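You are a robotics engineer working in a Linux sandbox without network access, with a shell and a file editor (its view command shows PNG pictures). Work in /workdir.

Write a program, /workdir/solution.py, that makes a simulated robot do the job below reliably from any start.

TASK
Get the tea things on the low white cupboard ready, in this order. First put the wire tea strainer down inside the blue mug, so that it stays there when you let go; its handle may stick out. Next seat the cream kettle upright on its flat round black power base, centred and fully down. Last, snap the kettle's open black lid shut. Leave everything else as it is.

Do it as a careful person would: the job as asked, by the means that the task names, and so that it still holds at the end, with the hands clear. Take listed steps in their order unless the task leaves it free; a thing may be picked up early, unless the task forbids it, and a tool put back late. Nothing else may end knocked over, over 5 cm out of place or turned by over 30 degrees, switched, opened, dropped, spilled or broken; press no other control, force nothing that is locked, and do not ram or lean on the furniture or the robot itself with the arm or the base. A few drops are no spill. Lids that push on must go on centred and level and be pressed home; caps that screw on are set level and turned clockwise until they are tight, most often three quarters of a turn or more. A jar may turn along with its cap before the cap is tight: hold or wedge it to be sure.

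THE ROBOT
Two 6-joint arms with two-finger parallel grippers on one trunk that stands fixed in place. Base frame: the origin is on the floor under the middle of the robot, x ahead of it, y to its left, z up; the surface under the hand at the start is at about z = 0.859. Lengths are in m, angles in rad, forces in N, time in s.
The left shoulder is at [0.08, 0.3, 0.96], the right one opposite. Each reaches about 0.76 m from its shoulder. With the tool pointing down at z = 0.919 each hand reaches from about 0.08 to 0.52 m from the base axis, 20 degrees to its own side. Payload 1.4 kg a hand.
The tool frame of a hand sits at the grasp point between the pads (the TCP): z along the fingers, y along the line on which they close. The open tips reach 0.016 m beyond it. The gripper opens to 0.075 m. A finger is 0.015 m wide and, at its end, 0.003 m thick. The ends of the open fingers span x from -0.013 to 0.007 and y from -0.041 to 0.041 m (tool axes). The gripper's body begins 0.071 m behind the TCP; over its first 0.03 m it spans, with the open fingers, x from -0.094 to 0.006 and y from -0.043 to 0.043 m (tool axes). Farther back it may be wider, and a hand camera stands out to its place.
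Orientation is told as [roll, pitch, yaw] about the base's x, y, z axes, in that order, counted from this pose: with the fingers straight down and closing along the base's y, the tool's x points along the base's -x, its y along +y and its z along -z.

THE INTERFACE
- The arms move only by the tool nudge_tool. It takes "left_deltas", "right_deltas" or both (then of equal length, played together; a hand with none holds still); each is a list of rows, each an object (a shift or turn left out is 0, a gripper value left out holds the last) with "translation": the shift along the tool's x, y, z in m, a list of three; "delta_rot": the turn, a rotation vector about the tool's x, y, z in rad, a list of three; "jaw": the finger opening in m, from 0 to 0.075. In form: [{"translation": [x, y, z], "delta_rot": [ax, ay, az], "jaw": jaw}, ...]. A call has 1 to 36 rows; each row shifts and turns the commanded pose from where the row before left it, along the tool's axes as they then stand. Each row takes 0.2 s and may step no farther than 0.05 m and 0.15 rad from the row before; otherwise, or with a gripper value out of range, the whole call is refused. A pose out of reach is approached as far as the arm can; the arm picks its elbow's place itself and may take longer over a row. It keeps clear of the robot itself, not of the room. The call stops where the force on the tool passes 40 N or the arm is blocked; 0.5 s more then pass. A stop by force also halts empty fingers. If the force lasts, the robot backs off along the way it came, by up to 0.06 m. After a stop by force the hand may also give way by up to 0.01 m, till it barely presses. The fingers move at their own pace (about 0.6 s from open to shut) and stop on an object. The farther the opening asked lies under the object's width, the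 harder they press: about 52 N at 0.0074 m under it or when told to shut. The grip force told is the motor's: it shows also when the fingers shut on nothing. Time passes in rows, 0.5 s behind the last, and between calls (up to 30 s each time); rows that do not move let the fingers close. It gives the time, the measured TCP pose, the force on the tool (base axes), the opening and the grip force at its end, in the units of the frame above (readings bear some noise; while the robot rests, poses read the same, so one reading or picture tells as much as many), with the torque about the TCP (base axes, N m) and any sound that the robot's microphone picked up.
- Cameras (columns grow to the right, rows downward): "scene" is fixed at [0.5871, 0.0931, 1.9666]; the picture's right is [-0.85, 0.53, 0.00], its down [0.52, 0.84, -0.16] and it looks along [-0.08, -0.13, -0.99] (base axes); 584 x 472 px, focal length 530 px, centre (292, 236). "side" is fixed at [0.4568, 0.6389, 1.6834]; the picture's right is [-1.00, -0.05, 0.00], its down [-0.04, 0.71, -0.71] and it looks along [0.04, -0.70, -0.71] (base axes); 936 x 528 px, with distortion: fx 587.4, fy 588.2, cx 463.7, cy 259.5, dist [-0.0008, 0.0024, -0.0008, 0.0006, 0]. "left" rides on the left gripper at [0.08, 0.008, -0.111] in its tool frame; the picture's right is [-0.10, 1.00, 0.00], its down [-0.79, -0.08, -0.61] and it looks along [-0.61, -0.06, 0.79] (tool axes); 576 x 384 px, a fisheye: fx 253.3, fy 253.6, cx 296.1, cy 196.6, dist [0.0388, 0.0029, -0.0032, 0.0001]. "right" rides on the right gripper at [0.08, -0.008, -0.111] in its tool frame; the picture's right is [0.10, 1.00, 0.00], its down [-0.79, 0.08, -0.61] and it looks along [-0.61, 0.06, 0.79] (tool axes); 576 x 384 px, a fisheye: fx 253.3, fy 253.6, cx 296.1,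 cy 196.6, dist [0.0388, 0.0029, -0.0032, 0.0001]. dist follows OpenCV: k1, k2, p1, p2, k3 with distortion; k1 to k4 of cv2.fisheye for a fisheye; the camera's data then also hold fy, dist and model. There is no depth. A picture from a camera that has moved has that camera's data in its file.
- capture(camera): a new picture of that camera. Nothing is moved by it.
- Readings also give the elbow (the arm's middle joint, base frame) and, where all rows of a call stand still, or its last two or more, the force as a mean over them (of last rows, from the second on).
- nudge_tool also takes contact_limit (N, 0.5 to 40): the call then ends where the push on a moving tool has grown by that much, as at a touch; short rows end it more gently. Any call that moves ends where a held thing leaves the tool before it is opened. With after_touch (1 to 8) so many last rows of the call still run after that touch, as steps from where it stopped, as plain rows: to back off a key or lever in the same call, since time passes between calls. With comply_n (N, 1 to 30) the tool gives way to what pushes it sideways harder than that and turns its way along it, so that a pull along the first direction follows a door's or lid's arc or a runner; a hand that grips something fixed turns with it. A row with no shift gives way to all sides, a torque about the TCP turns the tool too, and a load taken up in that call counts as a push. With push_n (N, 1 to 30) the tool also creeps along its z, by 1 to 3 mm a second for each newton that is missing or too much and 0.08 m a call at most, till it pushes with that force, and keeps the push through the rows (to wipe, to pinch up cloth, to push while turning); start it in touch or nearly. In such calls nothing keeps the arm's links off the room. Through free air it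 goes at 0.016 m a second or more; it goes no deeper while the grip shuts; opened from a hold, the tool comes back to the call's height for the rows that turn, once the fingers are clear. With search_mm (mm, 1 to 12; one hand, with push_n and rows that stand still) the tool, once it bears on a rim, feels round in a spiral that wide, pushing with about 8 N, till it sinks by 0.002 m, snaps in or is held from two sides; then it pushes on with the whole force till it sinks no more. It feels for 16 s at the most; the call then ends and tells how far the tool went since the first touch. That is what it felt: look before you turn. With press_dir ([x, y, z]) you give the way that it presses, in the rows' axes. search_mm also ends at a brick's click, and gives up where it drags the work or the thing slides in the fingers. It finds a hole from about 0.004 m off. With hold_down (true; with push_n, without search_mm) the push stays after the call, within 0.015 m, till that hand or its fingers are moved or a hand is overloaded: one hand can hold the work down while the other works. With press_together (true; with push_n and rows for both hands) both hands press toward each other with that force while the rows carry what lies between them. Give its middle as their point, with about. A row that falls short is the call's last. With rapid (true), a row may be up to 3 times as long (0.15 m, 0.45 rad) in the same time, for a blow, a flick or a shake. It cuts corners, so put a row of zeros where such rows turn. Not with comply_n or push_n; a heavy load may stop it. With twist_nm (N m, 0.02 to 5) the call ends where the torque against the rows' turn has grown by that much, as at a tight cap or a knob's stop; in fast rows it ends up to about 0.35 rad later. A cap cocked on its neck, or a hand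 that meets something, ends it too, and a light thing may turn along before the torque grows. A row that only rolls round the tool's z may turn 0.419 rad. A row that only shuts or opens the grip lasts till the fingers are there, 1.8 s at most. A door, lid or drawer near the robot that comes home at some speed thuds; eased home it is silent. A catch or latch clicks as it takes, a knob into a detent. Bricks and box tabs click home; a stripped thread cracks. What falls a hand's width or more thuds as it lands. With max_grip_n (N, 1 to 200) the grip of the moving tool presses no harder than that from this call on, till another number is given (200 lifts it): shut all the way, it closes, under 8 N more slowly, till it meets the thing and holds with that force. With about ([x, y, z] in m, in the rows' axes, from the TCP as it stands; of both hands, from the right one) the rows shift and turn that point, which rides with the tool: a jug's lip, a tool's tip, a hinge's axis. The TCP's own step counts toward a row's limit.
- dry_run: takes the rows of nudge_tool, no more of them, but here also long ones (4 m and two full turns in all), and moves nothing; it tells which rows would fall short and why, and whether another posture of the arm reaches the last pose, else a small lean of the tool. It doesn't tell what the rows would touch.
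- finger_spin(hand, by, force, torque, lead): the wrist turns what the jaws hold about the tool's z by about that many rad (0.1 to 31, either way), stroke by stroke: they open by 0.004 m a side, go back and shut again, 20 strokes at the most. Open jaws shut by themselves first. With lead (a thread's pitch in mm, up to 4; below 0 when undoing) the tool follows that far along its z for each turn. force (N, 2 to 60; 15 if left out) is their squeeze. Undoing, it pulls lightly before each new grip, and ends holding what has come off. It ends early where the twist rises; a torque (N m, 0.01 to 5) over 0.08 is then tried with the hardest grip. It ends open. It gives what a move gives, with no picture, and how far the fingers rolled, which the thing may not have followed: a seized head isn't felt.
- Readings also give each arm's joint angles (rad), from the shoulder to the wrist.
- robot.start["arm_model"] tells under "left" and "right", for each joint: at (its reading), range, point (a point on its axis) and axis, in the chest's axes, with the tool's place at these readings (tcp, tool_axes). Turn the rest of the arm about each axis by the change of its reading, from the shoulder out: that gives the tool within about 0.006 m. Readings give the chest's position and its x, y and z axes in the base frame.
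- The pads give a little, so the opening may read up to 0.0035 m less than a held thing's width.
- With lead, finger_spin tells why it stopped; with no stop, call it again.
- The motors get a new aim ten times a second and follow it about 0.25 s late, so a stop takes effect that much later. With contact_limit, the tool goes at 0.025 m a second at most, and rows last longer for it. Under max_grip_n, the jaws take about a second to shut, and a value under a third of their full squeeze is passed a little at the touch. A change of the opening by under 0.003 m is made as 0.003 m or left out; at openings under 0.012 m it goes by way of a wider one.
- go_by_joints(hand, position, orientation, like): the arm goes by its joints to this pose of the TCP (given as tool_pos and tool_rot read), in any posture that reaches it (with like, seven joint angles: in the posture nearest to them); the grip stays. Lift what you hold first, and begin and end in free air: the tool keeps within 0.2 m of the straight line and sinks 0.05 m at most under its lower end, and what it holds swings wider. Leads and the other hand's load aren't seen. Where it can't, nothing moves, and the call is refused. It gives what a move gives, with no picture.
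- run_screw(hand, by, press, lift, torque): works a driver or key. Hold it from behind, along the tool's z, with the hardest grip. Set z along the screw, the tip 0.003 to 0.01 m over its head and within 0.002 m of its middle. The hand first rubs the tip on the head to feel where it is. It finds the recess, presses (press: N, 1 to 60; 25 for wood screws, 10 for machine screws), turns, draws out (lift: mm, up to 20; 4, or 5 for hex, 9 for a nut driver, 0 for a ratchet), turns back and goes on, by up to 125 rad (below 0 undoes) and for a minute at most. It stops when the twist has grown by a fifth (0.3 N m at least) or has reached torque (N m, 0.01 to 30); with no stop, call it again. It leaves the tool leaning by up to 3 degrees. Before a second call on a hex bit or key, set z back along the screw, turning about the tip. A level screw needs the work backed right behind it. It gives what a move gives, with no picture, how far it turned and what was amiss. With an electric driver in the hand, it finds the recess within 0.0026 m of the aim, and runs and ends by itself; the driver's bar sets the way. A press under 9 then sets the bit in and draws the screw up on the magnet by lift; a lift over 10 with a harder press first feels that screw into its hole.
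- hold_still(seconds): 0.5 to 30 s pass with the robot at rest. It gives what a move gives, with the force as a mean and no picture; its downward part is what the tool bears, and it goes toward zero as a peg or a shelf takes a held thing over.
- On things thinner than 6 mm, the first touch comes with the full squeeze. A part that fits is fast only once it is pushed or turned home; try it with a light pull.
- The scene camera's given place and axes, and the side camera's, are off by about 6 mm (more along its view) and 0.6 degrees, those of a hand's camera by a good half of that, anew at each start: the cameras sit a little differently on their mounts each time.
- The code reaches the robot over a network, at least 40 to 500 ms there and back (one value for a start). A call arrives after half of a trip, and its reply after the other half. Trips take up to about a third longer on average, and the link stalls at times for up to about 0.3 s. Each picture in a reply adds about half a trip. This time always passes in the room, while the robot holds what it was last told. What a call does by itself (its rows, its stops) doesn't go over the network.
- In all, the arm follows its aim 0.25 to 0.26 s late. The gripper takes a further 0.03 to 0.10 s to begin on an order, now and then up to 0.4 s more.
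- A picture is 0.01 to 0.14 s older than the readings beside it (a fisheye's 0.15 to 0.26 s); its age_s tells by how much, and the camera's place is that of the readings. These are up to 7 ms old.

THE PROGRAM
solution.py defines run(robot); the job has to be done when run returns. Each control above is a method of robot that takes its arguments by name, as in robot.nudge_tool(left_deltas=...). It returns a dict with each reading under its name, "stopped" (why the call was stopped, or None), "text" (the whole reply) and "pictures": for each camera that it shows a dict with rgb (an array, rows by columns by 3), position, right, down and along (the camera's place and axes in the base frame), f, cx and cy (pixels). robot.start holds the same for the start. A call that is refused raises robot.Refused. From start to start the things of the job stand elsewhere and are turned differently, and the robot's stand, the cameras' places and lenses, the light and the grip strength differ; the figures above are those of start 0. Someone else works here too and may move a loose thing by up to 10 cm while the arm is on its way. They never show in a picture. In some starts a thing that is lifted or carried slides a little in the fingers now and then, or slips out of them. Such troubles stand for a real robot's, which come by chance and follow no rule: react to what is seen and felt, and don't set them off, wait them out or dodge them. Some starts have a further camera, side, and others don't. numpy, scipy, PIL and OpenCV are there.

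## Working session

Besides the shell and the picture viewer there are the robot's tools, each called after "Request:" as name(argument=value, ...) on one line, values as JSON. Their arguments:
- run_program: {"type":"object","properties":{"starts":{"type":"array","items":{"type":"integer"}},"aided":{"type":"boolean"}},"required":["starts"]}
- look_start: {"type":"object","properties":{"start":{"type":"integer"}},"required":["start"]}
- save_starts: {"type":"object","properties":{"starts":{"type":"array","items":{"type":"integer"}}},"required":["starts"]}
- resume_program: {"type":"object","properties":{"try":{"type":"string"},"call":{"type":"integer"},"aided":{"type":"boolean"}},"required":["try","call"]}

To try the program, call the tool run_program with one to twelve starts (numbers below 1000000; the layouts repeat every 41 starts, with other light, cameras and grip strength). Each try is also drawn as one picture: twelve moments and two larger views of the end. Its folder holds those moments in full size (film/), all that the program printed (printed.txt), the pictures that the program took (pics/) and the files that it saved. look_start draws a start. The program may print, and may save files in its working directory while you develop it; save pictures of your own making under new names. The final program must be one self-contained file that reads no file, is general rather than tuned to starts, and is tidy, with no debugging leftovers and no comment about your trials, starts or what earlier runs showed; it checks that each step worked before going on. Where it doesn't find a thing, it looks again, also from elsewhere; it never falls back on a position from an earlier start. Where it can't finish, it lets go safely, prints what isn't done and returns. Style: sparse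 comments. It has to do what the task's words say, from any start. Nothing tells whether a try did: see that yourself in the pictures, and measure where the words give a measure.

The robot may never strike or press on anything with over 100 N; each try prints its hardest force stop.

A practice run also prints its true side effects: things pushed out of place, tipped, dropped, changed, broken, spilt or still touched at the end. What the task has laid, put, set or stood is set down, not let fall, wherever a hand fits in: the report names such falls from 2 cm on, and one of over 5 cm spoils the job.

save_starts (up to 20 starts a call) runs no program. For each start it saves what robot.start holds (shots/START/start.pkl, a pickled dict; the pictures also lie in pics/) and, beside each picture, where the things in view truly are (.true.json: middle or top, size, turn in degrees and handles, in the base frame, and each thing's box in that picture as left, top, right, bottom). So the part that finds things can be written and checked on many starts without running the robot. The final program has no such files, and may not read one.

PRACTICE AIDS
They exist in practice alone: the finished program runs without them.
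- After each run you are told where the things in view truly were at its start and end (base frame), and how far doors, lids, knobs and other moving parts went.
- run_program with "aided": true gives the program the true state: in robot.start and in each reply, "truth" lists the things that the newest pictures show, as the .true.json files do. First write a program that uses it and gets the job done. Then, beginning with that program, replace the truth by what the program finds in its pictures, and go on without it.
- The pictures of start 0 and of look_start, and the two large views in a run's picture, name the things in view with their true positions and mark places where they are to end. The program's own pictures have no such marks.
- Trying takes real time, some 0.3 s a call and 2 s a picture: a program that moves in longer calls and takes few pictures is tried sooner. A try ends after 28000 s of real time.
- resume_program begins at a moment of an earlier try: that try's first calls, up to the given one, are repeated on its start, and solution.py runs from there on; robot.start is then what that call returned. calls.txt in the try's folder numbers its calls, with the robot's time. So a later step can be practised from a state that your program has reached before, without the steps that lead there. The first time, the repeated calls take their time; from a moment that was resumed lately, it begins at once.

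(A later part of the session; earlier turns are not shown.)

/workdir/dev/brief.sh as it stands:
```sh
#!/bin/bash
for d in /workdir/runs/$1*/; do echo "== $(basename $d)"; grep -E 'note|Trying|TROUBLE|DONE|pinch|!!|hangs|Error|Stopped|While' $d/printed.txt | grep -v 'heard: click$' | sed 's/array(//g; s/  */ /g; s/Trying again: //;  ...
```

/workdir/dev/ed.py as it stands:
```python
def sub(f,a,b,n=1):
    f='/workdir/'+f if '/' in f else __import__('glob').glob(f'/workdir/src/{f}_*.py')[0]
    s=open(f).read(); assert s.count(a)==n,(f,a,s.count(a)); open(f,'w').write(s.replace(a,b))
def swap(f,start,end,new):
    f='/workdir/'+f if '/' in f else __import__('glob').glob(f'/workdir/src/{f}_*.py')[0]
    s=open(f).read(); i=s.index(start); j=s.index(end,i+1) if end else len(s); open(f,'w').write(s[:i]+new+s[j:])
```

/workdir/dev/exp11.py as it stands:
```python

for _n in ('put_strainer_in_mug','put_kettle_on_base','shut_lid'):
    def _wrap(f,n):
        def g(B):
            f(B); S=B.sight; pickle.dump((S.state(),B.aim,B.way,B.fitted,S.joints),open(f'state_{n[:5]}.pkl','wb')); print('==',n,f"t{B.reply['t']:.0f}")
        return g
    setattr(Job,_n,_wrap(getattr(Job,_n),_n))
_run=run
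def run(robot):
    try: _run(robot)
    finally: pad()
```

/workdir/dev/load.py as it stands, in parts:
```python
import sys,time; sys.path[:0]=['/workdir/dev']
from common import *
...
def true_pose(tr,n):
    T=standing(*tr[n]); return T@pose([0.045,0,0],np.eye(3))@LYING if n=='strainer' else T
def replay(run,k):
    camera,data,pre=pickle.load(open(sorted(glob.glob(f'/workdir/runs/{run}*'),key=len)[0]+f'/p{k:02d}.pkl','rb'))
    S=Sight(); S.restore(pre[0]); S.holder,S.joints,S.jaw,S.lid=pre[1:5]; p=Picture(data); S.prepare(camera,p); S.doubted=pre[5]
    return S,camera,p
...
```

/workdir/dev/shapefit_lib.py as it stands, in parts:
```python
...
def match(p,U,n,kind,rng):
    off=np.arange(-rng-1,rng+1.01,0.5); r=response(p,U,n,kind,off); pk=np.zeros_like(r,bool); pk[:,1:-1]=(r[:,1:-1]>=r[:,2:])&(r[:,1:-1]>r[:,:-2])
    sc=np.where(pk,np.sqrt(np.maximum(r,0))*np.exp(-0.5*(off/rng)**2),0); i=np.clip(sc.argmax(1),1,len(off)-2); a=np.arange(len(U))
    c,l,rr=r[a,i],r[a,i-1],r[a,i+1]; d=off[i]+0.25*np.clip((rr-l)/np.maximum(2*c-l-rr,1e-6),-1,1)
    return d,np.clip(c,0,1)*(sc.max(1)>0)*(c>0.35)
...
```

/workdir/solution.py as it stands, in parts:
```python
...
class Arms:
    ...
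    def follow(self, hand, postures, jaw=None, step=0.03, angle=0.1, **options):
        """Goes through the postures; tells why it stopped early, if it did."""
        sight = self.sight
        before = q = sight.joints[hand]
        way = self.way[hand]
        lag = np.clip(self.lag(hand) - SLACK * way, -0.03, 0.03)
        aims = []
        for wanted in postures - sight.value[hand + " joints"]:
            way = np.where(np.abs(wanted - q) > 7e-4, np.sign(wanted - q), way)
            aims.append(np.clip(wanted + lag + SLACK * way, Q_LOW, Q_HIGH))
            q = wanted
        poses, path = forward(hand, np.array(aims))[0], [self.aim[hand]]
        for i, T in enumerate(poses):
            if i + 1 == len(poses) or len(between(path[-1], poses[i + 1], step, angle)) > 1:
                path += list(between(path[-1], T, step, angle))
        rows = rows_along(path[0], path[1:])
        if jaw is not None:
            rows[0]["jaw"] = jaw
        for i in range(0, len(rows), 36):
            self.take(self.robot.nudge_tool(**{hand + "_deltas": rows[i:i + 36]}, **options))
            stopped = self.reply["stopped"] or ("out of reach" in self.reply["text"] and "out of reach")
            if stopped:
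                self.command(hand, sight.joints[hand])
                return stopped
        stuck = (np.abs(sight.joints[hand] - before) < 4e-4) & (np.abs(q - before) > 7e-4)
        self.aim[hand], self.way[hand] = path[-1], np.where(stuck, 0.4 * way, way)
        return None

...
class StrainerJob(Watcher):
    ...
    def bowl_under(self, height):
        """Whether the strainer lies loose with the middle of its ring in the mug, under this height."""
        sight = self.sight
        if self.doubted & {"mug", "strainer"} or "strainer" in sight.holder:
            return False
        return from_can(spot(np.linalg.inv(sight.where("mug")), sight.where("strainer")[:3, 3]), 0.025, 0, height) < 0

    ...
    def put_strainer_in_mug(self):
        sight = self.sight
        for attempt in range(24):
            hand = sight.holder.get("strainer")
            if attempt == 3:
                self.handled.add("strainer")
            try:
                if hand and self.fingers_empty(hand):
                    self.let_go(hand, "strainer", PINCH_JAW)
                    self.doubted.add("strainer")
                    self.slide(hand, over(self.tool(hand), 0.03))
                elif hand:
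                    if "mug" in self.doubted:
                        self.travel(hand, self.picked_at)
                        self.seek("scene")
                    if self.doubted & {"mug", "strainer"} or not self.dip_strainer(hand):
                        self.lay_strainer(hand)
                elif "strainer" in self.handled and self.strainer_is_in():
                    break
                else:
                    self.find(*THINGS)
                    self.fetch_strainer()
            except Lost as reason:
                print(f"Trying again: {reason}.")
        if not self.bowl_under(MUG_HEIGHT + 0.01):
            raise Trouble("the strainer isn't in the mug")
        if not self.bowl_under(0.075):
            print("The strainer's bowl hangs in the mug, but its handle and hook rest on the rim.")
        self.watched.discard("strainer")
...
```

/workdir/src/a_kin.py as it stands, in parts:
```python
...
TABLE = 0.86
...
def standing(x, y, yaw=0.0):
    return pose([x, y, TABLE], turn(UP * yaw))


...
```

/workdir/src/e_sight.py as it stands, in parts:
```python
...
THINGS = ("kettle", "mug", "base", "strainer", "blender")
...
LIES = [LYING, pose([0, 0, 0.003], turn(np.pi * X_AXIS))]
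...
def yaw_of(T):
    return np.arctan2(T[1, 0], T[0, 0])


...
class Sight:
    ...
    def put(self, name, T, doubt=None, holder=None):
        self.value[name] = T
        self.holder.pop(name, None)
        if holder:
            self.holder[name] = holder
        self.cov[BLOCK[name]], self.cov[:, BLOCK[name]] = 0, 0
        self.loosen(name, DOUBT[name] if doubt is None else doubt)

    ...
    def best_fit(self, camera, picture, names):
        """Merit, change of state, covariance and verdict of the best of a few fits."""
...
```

```bash
cd /workdir; cat > /tmp/t11.py <<'E'
import os; os.environ['OMP_NUM_THREADS']='1'; os.environ['OPENBLAS_NUM_THREADS']='1'
import sys,re; sys.path.insert(0,'/workdir/dev')
import load as L
from load import *
cv2.setNumThreads(1)
cases=[]
for d in sorted(glob.glob('runs/0[56]*')):
    if not os.path.exists(d+'/p05.pkl'): continue
    for l in open(d+'/printed.txt'):
        m=re.match(r'(\d+) t\d+ [rl] check_lie',l)
        if m: cases.append((d[5:],int(m[1])))
ims=[]
for n,(r,k) in enumerate(cases):
    if n%2!=int(sys.argv[1]): continue
    S,cam,p=replay(r,k); T=S.value['strainer']
    if abs(T[2,2])<0.9: continue
    eye=np.array([0.587,0.093,1.967]); ms=[]
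    for lie in LIES[:2]:
        x,y,_=T[:3,3]+(eye-T[:3,3])*(TABLE+lie[2,3]-T[2,3])/(eye[2]-T[2,3])
        S.put('strainer',standing(x,y,yaw_of(T))@lie); f=S.best_fit(cam,p,THINGS); ms.append((round(float(f[0]),2),round(f[3]['strainer'][0],2)))
    print(r,k,'old','up' if T[2,2]>0 else 'DOME','new','up' if ms[0][0]>ms[1][0] else 'DOME',ms)
E
(python /tmp/t11.py 0 >/tmp/o0 & python /tmp/t11.py 1 > /tmp/o1; wait) 2>&1 | tail -5; cat /tmp/o0 /tmp/o1 | sort | awk '{d=$8; print}' | cut -c1-90
```

```text
055_start13 10 old up new up [(1.33, 0.87), (1.04, 0.56)]
055_start13 23 old up new up [(0.62, 0.67), (0.42, 0.43)]
055_start13 31 old up new up [(1.18, 0.78), (1.06, 0.67)]
055_start13 38 old up new up [(0.99, 0.85), (0.83, 0.75)]
055_start14 26 old up new DOME [(0.34, 0.29), (0.41, 0.39)]
055_start14 30 old up new up [(0.61, 0.28), (0.48, 0.21)]
055_start14 34 old DOME new DOME [(0.67, 0.34), (0.78, 0.45)]
055_start14 38 old DOME new DOME [(0.47, 0.3), (0.51, 0.37)]
055_start14 42 old up new DOME [(0.46, 0.3), (0.62, 0.56)]
055_start14 46 old up new up [(0.76, 0.0), (0.66, 0.38)]
055_start14 48 old up new DOME [(0.39, 0.42), (0.42, 0.46)]
055_start14 53 old DOME new up [(0.56, 0.0), (0.47, 0.4)]
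055_start14 57 old up new DOME [(0.62, 0.35), (0.74, 0.51)]
055_start14 61 old DOME new DOME [(0.22, 0.27), (0.32, 0.44)]
055_start14 65 old up new DOME [(0.74, 0.32), (0.76, 0.44)]
055_start14 69 old up new DOME [(0.55, 0.37), (0.55, 0.38)]
055_start14 73 old up new DOME [(0.72, 0.34), (0.79, 0.46)]
055_start14 77 old DOME new DOME [(0.82, 0.42), (0.88, 0.51)]
055_start14 81 old up new up [(0.48, 0.41), (0.47, 0.42)]
055_start14 85 old DOME new DOME [(0.41, 0.18), (0.5, 0.34)]
055_start14 89 old up new DOME [(0.28, 0.0), (0.28, 0.39)]
055_start14 91 old DOME new up [(0.61, 0.0), (0.55, 0.45)]
055_start14 95 old DOME new DOME [(0.66, 0.33), (0.69, 0.41)]
055_start14 99 old up new DOME [(0.29, 0.34), (0.42, 0.54)]
055_start17 10 old up new up [(0.56, 0.81), (0.35, 0.56)]
055_start18 13 old up new up [(1.53, 0.8), (1.24, 0.52)]
055_start19 13 old up new up [(0.81, 0.0), (0.71, 0.41)]
055_start19 15 old up new up [(1.37, 0.84), (1.12, 0.61)]
055_start19 22 old up new up [(1.28, 0.87), (0.87, 0.6)]
055_start19 24 old up new up [(1.11, 0.83), (0.81, 0.58)]
057_start18 3 old up new up [(1.55, 0.77), (1.31, 0.54)]
059_start18 3 old up new up [(1.56, 0.78), (1.28, 0.55)]
060_start18 10 old up new up [(1.15, 0.85), (0.89, 0.56)]
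060_start18 3 old up new up [(1.05, 0.81), (0.78, 0.58)]
061_start13 22 old up new up [(0.36, 0.69), (0.11, 0.53)]
061_start13 29 old up new up [(0.58, 0.72), (0.43, 0.59)]
061_start13 36 old up new up [(0.82, 0.82), (0.73, 0.72)]
061_start19 16 old up new up [(1.24, 0.84), (1.01, 0.53)]
061_start19 25 old up new up [(1.33, 0.86), (1.12, 0.65)]
061_start19 32 old up new up [(0.52, 0.96), (0.18, 0.6)]
061_start21 21 old up new up [(0.53, 0.0), (0.43, 0.4)]
061_start21 23 old up new up [(0.6, 0.5), (0.52, 0.27)]
061_start21 32 old up new up [(0.4, 0.64), (0.29, 0.53)]
061_start21 34 old up new up [(0.42, 0.64), (0.21, 0.43)]
061_start21 40 old up new up [(1.15, 0.6), (0.98, 0.4)]
061_start21 47 old up new up [(1.44, 0.94), (1.27, 0.76)]
061_start9 21 old DOME new DOME [(0.82, 0.38), (0.88, 0.45)]
061_start9 23 old DOME new DOME [(1.09, 0.5), (1.14, 0.57)]
061_start9 25 old DOME new up [(0.67, 0.47), (0.65, 0.42)]
061_start9 39 old up new up [(0.93, 0.64), (0.81, 0.46)]
061_start9 41 old up new up [(0.71, 0.63), (0.6, 0.43)]
061_start9 48 old up new up [(1.46, 0.83), (1.25, 0.66)]
061_start9 50 old DOME new up [(0.71, 0.81), (0.56, 0.71)]
062_start19 13 old up new up [(1.2, 0.88), (1.07, 0.73)]
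062_start19 19 old up new up [(0.89, 0.9), (0.67, 0.65)]
062_start26 13 old DOME new DOME [(0.8, 0.29), (0.88, 0.53)]
062_start26 18 old up new DOME [(1.07, 0.38), (1.12, 0.46)]
062_start26 22 old DOME new DOME [(0.86, 0.38), (0.92, 0.38)]
062_start26 26 old DOME new up [(1.03, 0.45), (0.96, 0.32)]
062_start26 30 old DOME new DOME [(0.89, 0.31), (0.89, 0.33)]
062_start26 34 old up new up [(1.04, 0.31), (0.96, 0.32)]
062_start26 36 old up new up [(0.8, 0.39), (0.77, 0.42)]
062_start33 13 old up new up [(0.75, 0.75), (0.58, 0.63)]
062_start33 19 old up new up [(0.55, 0.0), (0.35, 0.25)]
062_start33 25 old up new up [(0.85, 0.79), (0.58, 0.46)]
062_start9 21 old DOME new DOME [(0.82, 0.38), (0.89, 0.5)]
062_start9 33 old up new up [(0.77, 0.6), (0.67, 0.64)]
062_start9 75 old DOME new DOME [(0.57, 0.48), (0.63, 0.4)]
062_start9 81 old up new up [(0.98, 0.77), (0.79, 0.6)]
062_start9 87 old up new up [(1.19, 0.87), (1.04, 0.72)]
067_start256 13 old up new up [(1.31, 0.76), (1.18, 0.66)]
067_start256 19 old up new up [(1.01, 0.81), (0.76, 0.56)]
067_start257 10 old up new up [(1.14, 0.84), (0.88, 0.58)]
067_start259 11 old up new up [(0.73, 0.8), (0.53, 0.56)]
067_start259 17 old up new up [(0.44, 0.74), (0.27, 0.57)]
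067_start260 10 old up new up [(1.0, 0.83), (0.69, 0.57)]
067_start260 12 old up new up [(1.08, 0.88), (0.79, 0.56)]
067_start260 18 old up new up [(0.98, 0.83), (0.73, 0.62)]
067_start260 20 old up new up [(1.09, 0.87), (0.8, 0.56)]
067_start286 28 old up new up [(1.46, 0.93), (1.23, 0.65)]
067_start286 35 old up new up [(0.64, 0.82), (0.5, 0.7)]
067_start286 41 old up new up [(0.93, 0.8), (0.81, 0.69)]
```

```bash
cd /workdir; python - <<'E'
import sys; sys.path.insert(0,'dev')
from ed import *
sub('h',"""        sight = self.sight
        for attempt in range(24):
""","""        sight, reasons = self.sight, []
        for attempt in range(24):
""")
sub('h',"""            except Lost as reason:
                print(f"Trying again: {reason}.")
        if not self.bowl_under(MUG""","""            except Lost as reason:
                reasons.append(str(reason))
                if reasons[-6:].count(str(reason)) == 6:
                    break
                print(f"Trying again: {reason}.")
        if not self.bowl_under(MUG""")
E
cat dev/build.sh; dev/build.sh exp11; wc -l solution.py
```

```text
#!/bin/bash
# usage: build.sh [experiment file]
cd /workdir
if [ -n "$1" ]; then cat src/[a-z]_*.py dev/devlib.py "$1" > solution.py; else python - <<'P'
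import glob
open('/workdir/solution.py','w').write('\n\n'.join(open(f).read().strip('\n')+'\n' for f in sorted(glob.glob('/workdir/src/[a-z]_*.py'))))
P
fi
python -m py_compile solution.py
2165 solution.py
cat: exp11: No such file or directory
```

```bash
cd /workdir; dev/build.sh dev/exp11.py; wc -l solution.py; tail -5 solution.py; cat dev/sum.sh dev/brief.sh
```

```text
2176 solution.py
    setattr(Job,_n,_wrap(getattr(Job,_n),_n))
_run=run
def run(robot):
    try: _run(robot)
    finally: pad()
#!/bin/bash
for d in /workdir/runs/$1*/; do echo "== $(basename $d)"; grep -v '^$' $d/printed.txt | grep -E 'Trying|Stopped|While|!!|TROUBLE|DONE|latch|pinch|DOUBT|^==|Error|Trace|note' | grep -v 'heard: click$' | cut -c1-${2:-120}; done
#!/bin/bash
for d in /workdir/runs/$1*/; do echo "== $(basename $d)"; grep -E 'note|Trying|TROUBLE|DONE|pinch|!!|hangs|Error|Stopped|While' $d/printed.txt | grep -v 'heard: click$' | sed 's/array(//g; s/  */ /g; s/Trying again: //; s/note //' | cut -c1-${2:-70} | head -${3:-24} | paste -sd'|'; done
```

Request:
run_program(starts=[297,298,303,312,323,287,289,322])

```text
start 297: the program ran to its end; ended at 426 s after 316 calls; force stops 0; side effects: none; picture: runs/068_start297/film.png
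truly, at the start (base frame, m): tea strainer middle [0.48, -0.277, 0.884], turned 95.0 degrees; mug top [0.602, -0.197, 0.867], turned -3.0 degrees; kettle middle [0.565, 0.018, 0.958], turned -179.0 degrees; kettle base top [0.745, 0.144, 0.877], turned 152.0 degrees; kettle lid middle [0.543, 0.017, 1.116], turned to 82.0 degrees (shut 0.0, open 82.0); kettle switch middle [0.54, 0.114, 0.882], turned to 0.0 degrees (shut 0.0, open 14.0); left cupboard door middle [0.417, 0.154, 0.67], turned to 0.0 degrees (shut 0.0, open 108.0); blender speed dial middle [0.527, -0.34, 0.945], turned to 0.0 degrees (shut 0.0, open 120.0); right cupboard door middle [0.417, -0.294, 0.67], turned to 0.0 degrees (shut 0.0, open 108.0); blender middle [0.62, -0.34, 0.935], turned -90.0 degrees; blender drive middle [0.62, -0.34, 1.006], turned to 0.0 degrees (shut 0.0, open 180.0); kettle base middle [0.745, 0.144, 0.872], turned 152.0 degrees; blender jug middle [0.62, -0.365, 1.113], turned -90.0 degrees; mug middle [0.62, -0.198, 0.907], turned -3.0 degrees
truly, at the end (base frame, m): tea strainer middle [0.623, -0.206, 0.95], turned 174.0 degrees; mug top [0.602, -0.199, 0.867], turned -4.0 degrees; kettle middle [0.719, 0.152, 0.974], turned 167.0 degrees; kettle base top [0.747, 0.144, 0.877], turned 151.0 degrees; kettle lid middle [0.746, 0.145, 1.075], turned to -0.0 degrees (shut 0.0, open 82.0); blender speed dial middle [0.527, -0.34, 0.945], turned to 0.0 degrees (shut 0.0, open 120.0); blender jug middle [0.62, -0.365, 1.113], turned -90.0 degrees; blender lid middle [0.62, -0.34, 1.222], turned -90.0 degrees; blender drive middle [0.62, -0.34, 1.006], turned to 0.0 degrees (shut 0.0, open 180.0); blender middle [0.62, -0.34, 0.935], turned -90.0 degrees; mug middle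 [0.62, -0.2, 0.907], turned -4.0 degrees
truly, parts that move: kettle lid turns from 0 (shut) to 82 (open) degrees: 82 at the start, -0 to 82 on the way, -0 at the end; kettle switch turns from 0 (shut) to 14 (open) degrees: 0 at the start, 0 to 0 on the way, 0 at the end; left cupboard door turns from 0 (shut) to 108 (open) degrees: 0 at the start, 0 to 0 on the way, 0 at the end; blender speed dial turns from 0 (shut) to 120 (open) degrees: 0 at the start, 0 to 0 on the way, 0 at the end; right cupboard door turns from 0 (shut) to 108 (open) degrees: 0 at the start, 0 to 0 on the way, 0 at the end; blender drive turns from 0 (shut) to 180 (open) degrees: 0 at the start, 0 to 0 on the way, 0 at the end
                                                                                                                                                                                                                                                                                                                                                                                                                                                                                                                                                                                                                                                                                                                                                                                                                                                                                                                                                                                                                                                                                                                                                                                                                                                                                                                                                                                                                                                                                                                                                                                                                                                                                                                                                    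                                                                                                                                                                                                                                                                                                                                                                                                                                                                                                                                                                                                                                                                                                                                                                                                                                              .

start 298: the program ran to its end; ended at 260 s after 166 calls; force stops 0; side effects: none; picture: runs/068_start298/film.png
truly, at the start (base frame, m): tea strainer middle [0.44, -0.18, 0.884], turned -90.0 degrees; mug top [0.611, -0.189, 0.867], turned 98.0 degrees; kettle middle [0.516, 0.019, 0.958], turned -180.0 degrees; kettle base top [0.692, 0.142, 0.877], turned 108.0 degrees; kettle lid middle [0.494, 0.018, 1.116], turned to 82.0 degrees (shut 0.0, open 82.0); blender speed dial middle [0.477, -0.34, 0.945], turned to 0.0 degrees (shut 0.0, open 120.0); kettle switch middle [0.492, 0.115, 0.882], turned to 0.0 degrees (shut 0.0, open 14.0); right cupboard door middle [0.367, -0.294, 0.67], turned to 0.0 degrees (shut 0.0, open 108.0); left cupboard door middle [0.367, 0.154, 0.67], turned to 0.0 degrees (shut 0.0, open 108.0); blender middle [0.57, -0.34, 0.935], turned -90.0 degrees; mug middle [0.608, -0.171, 0.907], turned 98.0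 degrees; kettle base middle [0.692, 0.142, 0.871], turned 108.0 degrees; blender jug middle [0.57, -0.365, 1.113], turned -90.0 degrees; kettle base cord middle [0.701, 0.053, 0.905]; blender lid middle [0.57, -0.34, 1.222], turned -90.0 degrees
truly, at the end (base frame, m): tea strainer middle [0.62, -0.193, 0.952], turned 166.0 degrees; mug top [0.604, -0.189, 0.867], turned 101.0 degrees; kettle middle [0.661, 0.151, 0.974], turned 167.0 degrees; kettle base top [0.692, 0.142, 0.877], turned 108.0 degrees; kettle lid middle [0.689, 0.145, 1.075], turned to -0.0 degrees (shut 0.0, open 82.0); blender speed dial middle [0.477, -0.34, 0.945], turned to 0.0 degrees (shut 0.0, open 120.0); blender jug middle [0.57, -0.365, 1.113], turned -90.0 degrees; blender lid middle [0.57, -0.34, 1.222], turned -90.0 degrees; blender middle [0.57, -0.34, 0.935], turned -90.0 degrees
truly, parts that move: kettle lid turns from 0 (shut) to 82 (open) degrees: 82 at the start, -0 to 82 on the way, -0 at the end; blender speed dial turns from 0 (shut) to 120 (open) degrees: 0 at the start, 0 to 0 on the way, 0 at the end; kettle switch turns from 0 (shut) to 14 (open) degrees: 0 at the start, 0 to 0 on the way, 0 at the end; right cupboard door turns from 0 (shut) to 108 (open) degrees: 0 at the start, 0 to 0 on the way, 0 at the end; left cupboard door turns from 0 (shut) to 108 (open) degrees: 0 at the start, 0 to 0 on the way, 0 at the end
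                                                                                                                                                                                                                                                                                                                                                                                                                                                                                                                                                                                                                                                                                                                                                                                                                                                                                                                                                                                                                                                                                                                                                                                                                                                                                                                                                                                                                                                                                                                                                                                                                                                                                                                                                                                                                                                                                                                                                                                                                                                                                                                                                                                                                                                                                                                                                                                                                                                                                                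                                                                                                  .

start 303: the program ran to its end; ended at 278 s after 168 calls; force stops 0; side effects: none; picture: runs/068_start303/film.png
truly, at the start (base frame, m): tea strainer middle [0.36, -0.168, 0.884], turned 91.0 degrees; mug top [0.551, -0.093, 0.867], turned 150.0 degrees; kettle middle [0.467, 0.069, 0.958], turned 180.0 degrees; kettle base top [0.628, 0.184, 0.877], turned 22.0 degrees; kettle lid middle [0.445, 0.069, 1.116], turned to 82.0 degrees (shut 0.0, open 82.0); blender speed dial middle [0.427, -0.29, 0.945], turned to 0.0 degrees (shut 0.0, open 120.0); kettle switch middle [0.444, 0.166, 0.882], turned to 0.0 degrees (shut 0.0, open 14.0); blender middle [0.52, -0.29, 0.935], turned -90.0 degrees; right cupboard door middle [0.317, -0.244, 0.67], turned to 0.0 degrees (shut 0.0, open 108.0); left cupboard door middle [0.317, 0.204, 0.67], turned to 0.0 degrees (shut 0.0, open 108.0); kettle base middle [0.628, 0.184, 0.871], turned 22.0 degrees; blender jug middle [0.52, -0.315, 1.113], turned -90.0 degrees; mug middle [0.535, -0.084, 0.907], turned 150.0 degrees; kettle base cord middle [0.704, 0.205, 0.902]; blender lid middle [0.52, -0.29, 1.222], turned -90.0 degrees; blender cord middle [0.712, -0.19, 0.889]
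truly, at the end (base frame, m): tea strainer middle [0.566, -0.081, 0.95], turned -136.0 degrees; mug top [0.551, -0.093, 0.867], turned 150.0 degrees; kettle middle [0.598, 0.188, 0.974], turned 168.0 degrees; kettle base top [0.628, 0.184, 0.877], turned 22.0 degrees; kettle lid middle [0.625, 0.182, 1.075], turned to -0.0 degrees (shut 0.0, open 82.0); blender jug middle [0.52, -0.315, 1.113], turned -90.0 degrees; blender speed dial middle [0.427, -0.29, 0.945], turned to 0.0 degrees (shut 0.0, open 120.0); blender lid middle [0.52, -0.29, 1.222], turned -90.0 degrees; blender middle [0.52, -0.29, 0.935], turned -90.0 degrees; kettle switch middle [0.594, 0.288, 0.898], turned to 0.0 degrees (shut 0.0, open 14.0)
truly, parts that move: kettle lid turns from 0 (shut) to 82 (open) degrees: 82 at the start, -0 to 82 on the way, -0 at the end; blender speed dial turns from 0 (shut) to 120 (open) degrees: 0 at the start, 0 to 0 on the way, 0 at the end; kettle switch turns from 0 (shut) to 14 (open) degrees: 0 at the start, 0 to 0 on the way, 0 at the end; right cupboard door turns from 0 (shut) to 108 (open) degrees: 0 at the start, 0 to 0 on the way, 0 at the end; left cupboard door turns from 0 (shut) to 108 (open) degrees: 0 at the start, 0 to 0 on the way, 0 at the end; blender drive turns from 0 (shut) to 180 (open) degrees: 0 at the start, 0 to 0 on the way, 0 at the end
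                                                                                                                                                                                                                                                                                                                                                                                                                                                                                                                                                                                                                                                                                                                                                                                                                                                                                                                                                                                                                                                                                                                                                                                                                                                                                                                                                                                                                                                                                                                                                                                                                                                                                                                                                                                                                                                                                                                                                                                                                                                                                                                                                                                                                                                                                                                                                                                                                                                                                                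                                                                                                  .

start 312: the program ran to its end; ended at 241 s after 174 calls; force stops 0; side effects: none; picture: runs/068_start312/film.png
truly, at the start (base frame, m): tea strainer middle [0.47, -0.217, 0.884], turned 82.0 degrees; mug top [0.702, -0.083, 0.867], turned -12.0 degrees; kettle middle [0.569, 0.07, 0.958], turned -180.0 degrees; kettle base top [0.657, 0.28, 0.877], turned -158.0 degrees; kettle lid middle [0.547, 0.069, 1.116], turned to 81.9 degrees (shut 0.0, open 82.0); blender speed dial middle [0.527, -0.29, 0.945], turned to 0.0 degrees (shut 0.0, open 120.0); kettle switch middle [0.545, 0.167, 0.882], turned to -0.0 degrees (shut 0.0, open 14.0); right cupboard door middle [0.417, -0.244, 0.67], turned to 0.0 degrees (shut 0.0, open 108.0); blender middle [0.62, -0.29, 0.935], turned -90.0 degrees; left cupboard door middle [0.417, 0.204, 0.67], turned to 0.0 degrees (shut 0.0, open 108.0); kettle base middle [0.657, 0.28, 0.871], turned -158.0 degrees; blender jug middle [0.62, -0.315, 1.113], turned -90.0 degrees; mug middle [0.72, -0.087, 0.907], turned -12.0 degrees; blender lid middle [0.62, -0.29, 1.222], turned -90.0 degrees; kettle base cord middle [0.786, 0.122, 0.891]; blender cord middle [0.812, -0.19, 0.889]
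truly, at the end (base frame, m): tea strainer middle [0.705, -0.097, 0.96], turned -118.0 degrees; mug top [0.701, -0.096, 0.867], turned -16.0 degrees; kettle middle [0.625, 0.281, 0.974], turned 178.0 degrees; kettle lid middle [0.653, 0.28, 1.075], turned to -0.0 degrees (shut 0.0, open 82.0); blender speed dial middle [0.527, -0.29, 0.945], turned to 0.0 degrees (shut 0.0, open 120.0); blender jug middle [0.62, -0.315, 1.113], turned -90.0 degrees; blender lid middle [0.62, -0.29, 1.222], turned -90.0 degrees; kettle switch middle [0.604, 0.378, 0.898], turned to 0.0 degrees (shut 0.0, open 14.0); blender middle [0.62, -0.29, 0.935], turned -90.0 degrees
truly, parts that move: kettle lid turns from 0 (shut) to 82 (open) degrees: 81.9 at the start, -0 to 81.9 on the way, -0 at the end; blender speed dial turns from 0 (shut) to 120 (open) degrees: 0 at the start, 0 to 0 on the way, 0 at the end; kettle switch turns from 0 (shut) to 14 (open) degrees: -0 at the start, -0 to -0 on the way, 0 at the end; right cupboard door turns from 0 (shut) to 108 (open) degrees: 0 at the start, 0 to 0 on the way, 0 at the end; left cupboard door turns from 0 (shut) to 108 (open) degrees: 0 at the start, 0 to 0 on the way, 0 at the end
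                                                                                                                                                                                                                                                                                                                                                                                                                                                                                                                                                                                                                                                                                                                                                                                                                                                                                                                                                                                                                                                                                                                                                                                                                                                                                                                                                                                                                                                                                                                                                                                                                                                                                                                                                                                                                                                                                                                                                                                                                                                                                                                                                                                                                                                                                                                                                                                                                                                                                                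                                                                                                  .

start 323: the program ran to its end; ended at 311 s after 186 calls; force stops 0; side effects: none; picture: runs/068_start323/film.png
truly, at the start (base frame, m): tea strainer middle [0.436, -0.223, 0.884], turned -88.0 degrees; mug top [0.707, -0.101, 0.867], turned -19.0 degrees; kettle middle [0.517, 0.019, 0.958], turned -180.0 degrees; kettle base top [0.679, 0.135, 0.877], turned -58.0 degrees; kettle lid middle [0.495, 0.018, 1.116], turned to 82.0 degrees (shut 0.0, open 82.0); blender speed dial middle [0.477, -0.34, 0.945], turned to 0.0 degrees (shut 0.0, open 120.0); kettle switch middle [0.493, 0.115, 0.882], turned to 0.0 degrees (shut 0.0, open 14.0); right cupboard door middle [0.367, -0.294, 0.67], turned to 0.0 degrees (shut 0.0, open 108.0); left cupboard door middle [0.367, 0.154, 0.67], turned to 0.0 degrees (shut 0.0, open 108.0); blender middle [0.57, -0.34, 0.935], turned -90.0 degrees; blender drive middle [0.57, -0.34, 1.006], turned to 0.0 degrees (shut 0.0, open 180.0); kettle base middle [0.679, 0.135, 0.871], turned -58.0 degrees; blender jug middle [0.57, -0.365, 1.113], turned -90.0 degrees; blender lid middle [0.57, -0.34, 1.222], turned -90.0 degrees
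truly, at the end (base frame, m): tea strainer middle [0.725, -0.094, 0.948], turned -154.0 degrees; mug top [0.707, -0.101, 0.867], turned -19.0 degrees; kettle middle [0.646, 0.142, 0.974], turned 166.0 degrees; kettle base top [0.679, 0.135, 0.877], turned -58.0 degrees; kettle lid middle [0.673, 0.135, 1.075], turned to -0.0 degrees (shut 0.0, open 82.0); blender speed dial middle [0.477, -0.34, 0.945], turned to 0.0 degrees (shut 0.0, open 120.0); blender jug middle [0.57, -0.365, 1.113], turned -90.0 degrees; blender lid middle [0.57, -0.34, 1.222], turned -90.0 degrees; blender drive middle [0.57, -0.34, 1.006], turned to 0.0 degrees (shut 0.0, open 180.0); blender middle [0.57, -0.34, 0.935], turned -90.0 degrees; kettle switch middle [0.646, 0.242, 0.898], turned to 0.0 degrees (shut 0.0, open 14.0)
truly, parts that move: kettle lid turns from 0 (shut) to 82 (open) degrees: 82 at the start, -0 to 82 on the way, -0 at the end; blender speed dial turns from 0 (shut) to 120 (open) degrees: 0 at the start, 0 to 0 on the way, 0 at the end; kettle switch turns from 0 (shut) to 14 (open) degrees: 0 at the start, 0 to 0 on the way, 0 at the end; right cupboard door turns from 0 (shut) to 108 (open) degrees: 0 at the start, 0 to 0 on the way, 0 at the end; left cupboard door turns from 0 (shut) to 108 (open) degrees: 0 at the start, 0 to 0 on the way, 0 at the end; blender drive turns from 0 (shut) to 180 (open) degrees: 0 at the start, 0 to 0 on the way, 0 at the end
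                                                                                                                                                                                                                                                                                                                                                                                                                                                                                                                                                                                                                                                                                                                                                                                                                                                                                                                                                                                                                                                                                                                                                                                                                                                                                                                                                                                                                                                                                                                                                                                                                                                                                                                                                                                                                                                                                                                                                                                                                                                                                                                                                                                                                                                                                                                                                                                                                                                                                                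                                                                                                  .

start 287: the program ran to its end; ended at 243 s after 166 calls; force stops 0; side effects: none; picture: runs/068_start287/film.png
truly, at the start (base frame, m): tea strainer middle [0.49, -0.18, 0.884], turned -90.0 degrees; mug top [0.749, -0.082, 0.867], turned 44.0 degrees; kettle middle [0.569, 0.02, 0.958], turned -180.0 degrees; kettle base top [0.679, 0.255, 0.877], turned 139.0 degrees; kettle lid middle [0.547, 0.019, 1.116], turned to 81.9 degrees (shut 0.0, open 82.0); blender speed dial middle [0.527, -0.34, 0.945], turned to 0.0 degrees (shut 0.0, open 120.0); right cupboard door middle [0.417, -0.294, 0.67], turned to 0.0 degrees (shut 0.0, open 108.0); blender middle [0.62, -0.34, 0.935], turned -90.0 degrees; kettle switch middle [0.545, 0.117, 0.882], turned to -0.0 degrees (shut 0.0, open 14.0); left cupboard door middle [0.417, 0.154, 0.67], turned to 0.0 degrees (shut 0.0, open 108.0); kettle base middle [0.679, 0.255, 0.871], turned 139.0 degrees; blender jug middle [0.62, -0.365, 1.113], turned -90.0 degrees; kettle base cord middle [0.734, 0.12, 0.918]; blender lid middle [0.62, -0.34, 1.222], turned -90.0 degrees; blender cord middle [0.812, -0.24, 0.889]; mug middle [0.762, -0.07, 0.907], turned 44.0 degrees
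truly, at the end (base frame, m): tea strainer middle [0.761, -0.078, 0.955], turned -157.0 degrees; mug top [0.749, -0.082, 0.867], turned 44.0 degrees; kettle middle [0.647, 0.255, 0.974], turned 176.0 degrees; kettle base top [0.679, 0.255, 0.877], turned 139.0 degrees; kettle lid middle [0.675, 0.252, 1.075], turned to -0.0 degrees (shut 0.0, open 82.0); blender speed dial middle [0.527, -0.34, 0.945], turned to 0.0 degrees (shut 0.0, open 120.0); blender jug middle [0.62, -0.365, 1.113], turned -90.0 degrees; blender lid middle [0.62, -0.34, 1.222], turned -90.0 degrees; blender middle [0.62, -0.34, 0.935], turned -90.0 degrees; kettle switch middle [0.631, 0.353, 0.898], turned to 0.0 degrees (shut 0.0, open 14.0)
truly, parts that move: kettle lid turns from 0 (shut) to 82 (open) degrees: 81.9 at the start, -0 to 81.9 on the way, -0 at the end; blender speed dial turns from 0 (shut) to 120 (open) degrees: 0 at the start, 0 to 0 on the way, 0 at the end; right cupboard door turns from 0 (shut) to 108 (open) degrees: 0 at the start, 0 to 0 on the way, 0 at the end; kettle switch turns from 0 (shut) to 14 (open) degrees: -0 at the start, -0 to -0 on the way, 0 at the end; left cupboard door turns from 0 (shut) to 108 (open) degrees: 0 at the start, 0 to 0 on the way, 0 at the end
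                                                                                                                                                                                                                                                                                                                                                                                                                                                                                                                                                                                                                                                                                                                                                                                                                                                                                                                                                                                                                                                                                                                                                                                                                                                                                                                                                                                                                                                                                                                                                                                                                                                                                                                                                                                                                                                                                                                                                                                                                                                                                                                                                                                                                                                                                                                                                                                                                                                                                                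                                                                                                  .

start 289: the program ran to its end; ended at 229 s after 184 calls; force stops 0; side effects: none; picture: runs/068_start289/film.png
truly, at the start (base frame, m): tea strainer middle [0.454, -0.141, 0.884], turned 173.0 degrees; mug top [0.622, -0.15, 0.867], turned 2.0 degrees; kettle middle [0.519, 0.02, 0.958], turned -180.0 degrees; kettle base top [0.716, 0.159, 0.877], turned -14.0 degrees; kettle lid middle [0.497, 0.019, 1.116], turned to 81.9 degrees (shut 0.0, open 82.0); blender speed dial middle [0.477, -0.34, 0.945], turned to 0.0 degrees (shut 0.0, open 120.0); kettle switch middle [0.495, 0.117, 0.882], turned to -0.0 degrees (shut 0.0, open 14.0); right cupboard door middle [0.367, -0.294, 0.67], turned to 0.0 degrees (shut 0.0, open 108.0); left cupboard door middle [0.367, 0.154, 0.67], turned to 0.0 degrees (shut 0.0, open 108.0); blender middle [0.57, -0.34, 0.935], turned -90.0 degrees; blender jug middle [0.57, -0.365, 1.113], turned -90.0 degrees; kettle base middle [0.716, 0.159, 0.871], turned -14.0 degrees; mug middle [0.64, -0.149, 0.907], turned 2.0 degrees; blender lid middle [0.57, -0.34, 1.222], turned -90.0 degrees; kettle base cord middle [0.812, 0.154, 0.897]
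truly, at the end (base frame, m): tea strainer middle [0.638, -0.145, 0.952], turned -164.0 degrees; mug top [0.622, -0.15, 0.867], turned 2.0 degrees; kettle middle [0.686, 0.169, 0.974], turned 167.0 degrees; kettle base top [0.716, 0.159, 0.877], turned -14.0 degrees; kettle lid middle [0.713, 0.162, 1.075], turned to -0.0 degrees (shut 0.0, open 82.0); blender speed dial middle [0.477, -0.34, 0.945], turned to 0.0 degrees (shut 0.0, open 120.0); blender jug middle [0.57, -0.365, 1.113], turned -90.0 degrees; blender lid middle [0.57, -0.34, 1.222], turned -90.0 degrees; blender middle [0.57, -0.34, 0.935], turned -90.0 degrees
truly, parts that move: kettle lid turns from 0 (shut) to 82 (open) degrees: 81.9 at the start, -0 to 81.9 on the way, -0 at the end; blender speed dial turns from 0 (shut) to 120 (open) degrees: 0 at the start, 0 to 0 on the way, 0 at the end; kettle switch turns from 0 (shut) to 14 (open) degrees: -0 at the start, -0 to -0 on the way, 0 at the end; right cupboard door turns from 0 (shut) to 108 (open) degrees: 0 at the start, 0 to 0 on the way, 0 at the end; left cupboard door turns from 0 (shut) to 108 (open) degrees: 0 at the start, 0 to 0 on the way, 0 at the end
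                                                                                                                                                                                                                                                                                                                                                                                                                                                                                                                                                                                                                                                                                                                                                                                                                                                                                                                                                                                                                                                                                                                                                                                                                                                                                                                                                                                                                                                                                                                                                                                                                                                                                                                                                                                                                                                                                                                                                                                                                                                                                                                                                                                                                                                                                                                                                                                                                                                                                                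                                                                                                  .

start 322: the program ran to its end; ended at 232 s after 166 calls; force stops 0; side effects: none; picture: runs/068_start322/film.png
truly, at the start (base frame, m): tea strainer middle [0.44, -0.13, 0.884], turned -90.0 degrees; mug top [0.576, -0.096, 0.867], turned 171.0 degrees; kettle middle [0.519, 0.07, 0.958], turned -180.0 degrees; kettle base top [0.686, 0.321, 0.877], turned 180.0 degrees; kettle lid middle [0.497, 0.069, 1.116], turned to 81.9 degrees (shut 0.0, open 82.0); kettle switch middle [0.495, 0.167, 0.882], turned to -0.0 degrees (shut 0.0, open 14.0); blender speed dial middle [0.477, -0.29, 0.945], turned to 0.0 degrees (shut 0.0, open 120.0); right cupboard door middle [0.367, -0.244, 0.67], turned to 0.0 degrees (shut 0.0, open 108.0); left cupboard door middle [0.367, 0.204, 0.67], turned to 0.0 degrees (shut 0.0, open 108.0); blender middle [0.57, -0.29, 0.935], turned -90.0 degrees; blender drive middle [0.57, -0.29, 1.006], turned to 0.0 degrees (shut 0.0, open 180.0); kettle base middle [0.686, 0.321, 0.871], turned 180.0 degrees; blender jug middle [0.57, -0.315, 1.113], turned -90.0 degrees; mug middle [0.558, -0.093, 0.907], turned 171.0 degrees; kettle base cord middle [0.75, 0.136, 0.89]; blender lid middle [0.57, -0.29, 1.222], turned -90.0 degrees
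truly, at the end (base frame, m): tea strainer middle [0.601, -0.083, 0.951], turned -153.0 degrees; mug top [0.583, -0.092, 0.867], turned 174.0 degrees; kettle middle [0.654, 0.318, 0.974], turned -178.0 degrees; kettle base top [0.686, 0.321, 0.877], turned 180.0 degrees; kettle lid middle [0.682, 0.319, 1.075], turned to -0.0 degrees (shut 0.0, open 82.0); blender speed dial middle [0.477, -0.29, 0.945], turned to 0.0 degrees (shut 0.0, open 120.0); blender jug middle [0.57, -0.315, 1.113], turned -90.0 degrees; blender lid middle [0.57, -0.29, 1.222], turned -90.0 degrees; blender drive middle [0.57, -0.29, 1.006], turned to 0.0 degrees (shut 0.0, open 180.0); blender middle [0.57, -0.29, 0.935], turned -90.0 degrees; kettle switch middle [0.627, 0.414, 0.898], turned to 0.0 degrees (shut 0.0, open 14.0)
truly, parts that move: kettle lid turns from 0 (shut) to 82 (open) degrees: 81.9 at the start, -0 to 81.9 on the way, -0 at the end; kettle switch turns from 0 (shut) to 14 (open) degrees: -0 at the start, -0 to -0 on the way, 0 at the end; blender speed dial turns from 0 (shut) to 120 (open) degrees: 0 at the start, 0 to 0 on the way, 0 at the end; right cupboard door turns from 0 (shut) to 108 (open) degrees: 0 at the start, 0 to 0 on the way, 0 at the end; left cupboard door turns from 0 (shut) to 108 (open) degrees: 0 at the start, 0 to 0 on the way, 0 at the end; blender drive turns from 0 (shut) to 180 (open) degrees: 0 at the start, 0 to 0 on the way, 0 at the end
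                                                                                                                                                                                                                                                                                                                                                                                                                                                                                                                                                                                                                                                                                                                                                                                                                                                                                                                                                                                                                                                                                                                                                                                                                                                                                                                                                                                                                                                                                                                                                                                                                                                                                                                                                                                                                                                                                                                                                                                                                                                                                                                                                                                                                                                                                                                                                                                                                                                                                                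                                                                                                  .
```

```bash
cd /workdir; dev/brief.sh 068 90 30; for s in 312 298 322; do echo; grep -E "strainer|mug" runs/068_start$s/printed.txt | cut -c1-100 | head -24; done
```

```text
== 068_start287
 pinch right [0.09 1.75 0. 3.14]| !! right hand out of reach, approached as far as the arm can: row 1 (row 1: the arm can't| flat 1.0
== 068_start289
 pinch right [0.08 1.75 0. 3.14]| flat 0.9| !! stopped (left hand): the held thing left the tool; the commanded pose is now the measu|the kettle can't be carried on: it has slipped in the fingers.
== 068_start297
 pinch right [ 0.07 1.75 -0.34 3.14]|the strainer isn't where it was.| pinch right [ 0.07 1.15 -0.17 3.14]| flat 0.3| !! stopped (left hand): the held thing left the tool; the commanded pose is now the measu|the kettle can't be carried on: stopped (left hand): the held thing left the tool; the com| !! stopped (left hand): the held thing left the tool; the commanded pose is now the measu|the kettle can't be carried on: it has slipped in the fingers.| !! stopped (left hand): the held thing left the tool; the commanded pose is now the measu|the kettle isn't where it was.| !! stopped (left hand): the held thing left the tool; the commanded pose is now the measu|the kettle can't be carried on: it has slipped in the fingers.| !! stopped (left hand): the held thing left the tool; the commanded pose is now the measu|the kettle can't be carried on: stopped (left hand): the held thing left the tool; the com
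== 068_start298
 pinch right [0.08 1.75 0. 3.14]| flat 1.0
== 068_start303
 pinch right [0.08 1.75 0. 3.14]|the strainer isn't where it was.| pinch right [0.09 1. 0. 3.14]| !! stopped in row 5 (right hand): the held thing left the tool; the commanded pose is now|the strainer isn't in the fingers.| pinch right [0.09 1. 0. 3.14]|no free way for the right hand.|no free way for the right hand.| flat 0.8
== 068_start312
 pinch right [ 0.07 1.3 -0.17 3.14]| !! stopped in row 4 (right hand): the held thing left the tool; the commanded pose is now|the strainer isn't in the fingers.| pinch right [ 0.07 1.3 -0.17 3.14]| !! right hand out of reach, approached as far as the arm can: row 1 (row 1: the arm can't| flat 1.1
== 068_start322
 pinch right [0.07 1.75 0. 3.14]| flat 1.7
== 068_start323
 pinch right [0.08 1.6 0. 3.14]| !! stopped in row 6 (right hand): the held thing left the tool; the commanded pose is now|the right hand was stopped: stopped in row 6 (right hand): the held thing left the tool; t| pinch right [0.07 1.75 0.34 3.14]|the strainer doesn't lie as it seemed to.| pinch right [0.08 1.75 0. 3.14]|the strainer doesn't lie as it seemed to.| pinch right [0.08 1.75 0. 3.14]| flat 1.6

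5 t23 r pick_strainer 
6 t26 r pick_strainer 
Trying again: the strainer isn't in the fingers.
7 t39 s strainer_is_in  DOUBT strainer
8 t39 s find  DOUBT strainer
11 t62 r pick_strainer 
12 t65 r pick_strainer 
13 t73 r pick_strainer st95/7 j16.8 in[69  1 11]
14 t85 r dip_strainer st77/7 j16.3 in[69  0 19]
15 t93 r dip_strainer st66/7 j16.1 in[69  0 19]
16 t119 r dip_strainer st52/4
17 t124 s strainer_is_in mu39/10
== put_strainer_in_mug t124
Done: strainer in the mug.

5 t26 r pick_strainer ba100/4
6 t31 r pick_strainer ba96/4
7 t40 r pick_strainer ba100/4 st98/7 j17.2 in[ 75   1 -24]
8 t50 r dip_strainer st94/6 j17.2 in[ 76   1 -25]
9 t55 r dip_strainer st91/6 j17.2 in[ 76   1 -25]
10 t84 r dip_strainer 
11 t93 s strainer_is_in 
== put_strainer_in_mug t93
Done: strainer in the mug.

5 t26 r pick_strainer 
6 t30 r pick_strainer 
7 t38 r pick_strainer st94/7 j16.9 in[ 66   0 -20]
8 t46 r dip_strainer st80/7 j16.9 in[ 68   1 -23]
9 t52 r dip_strainer st96/7 j16.9 in[ 68   0 -24]
10 t77 r dip_strainer 
11 t83 s strainer_is_in 
== put_strainer_in_mug t83
Done: strainer in the mug.
```

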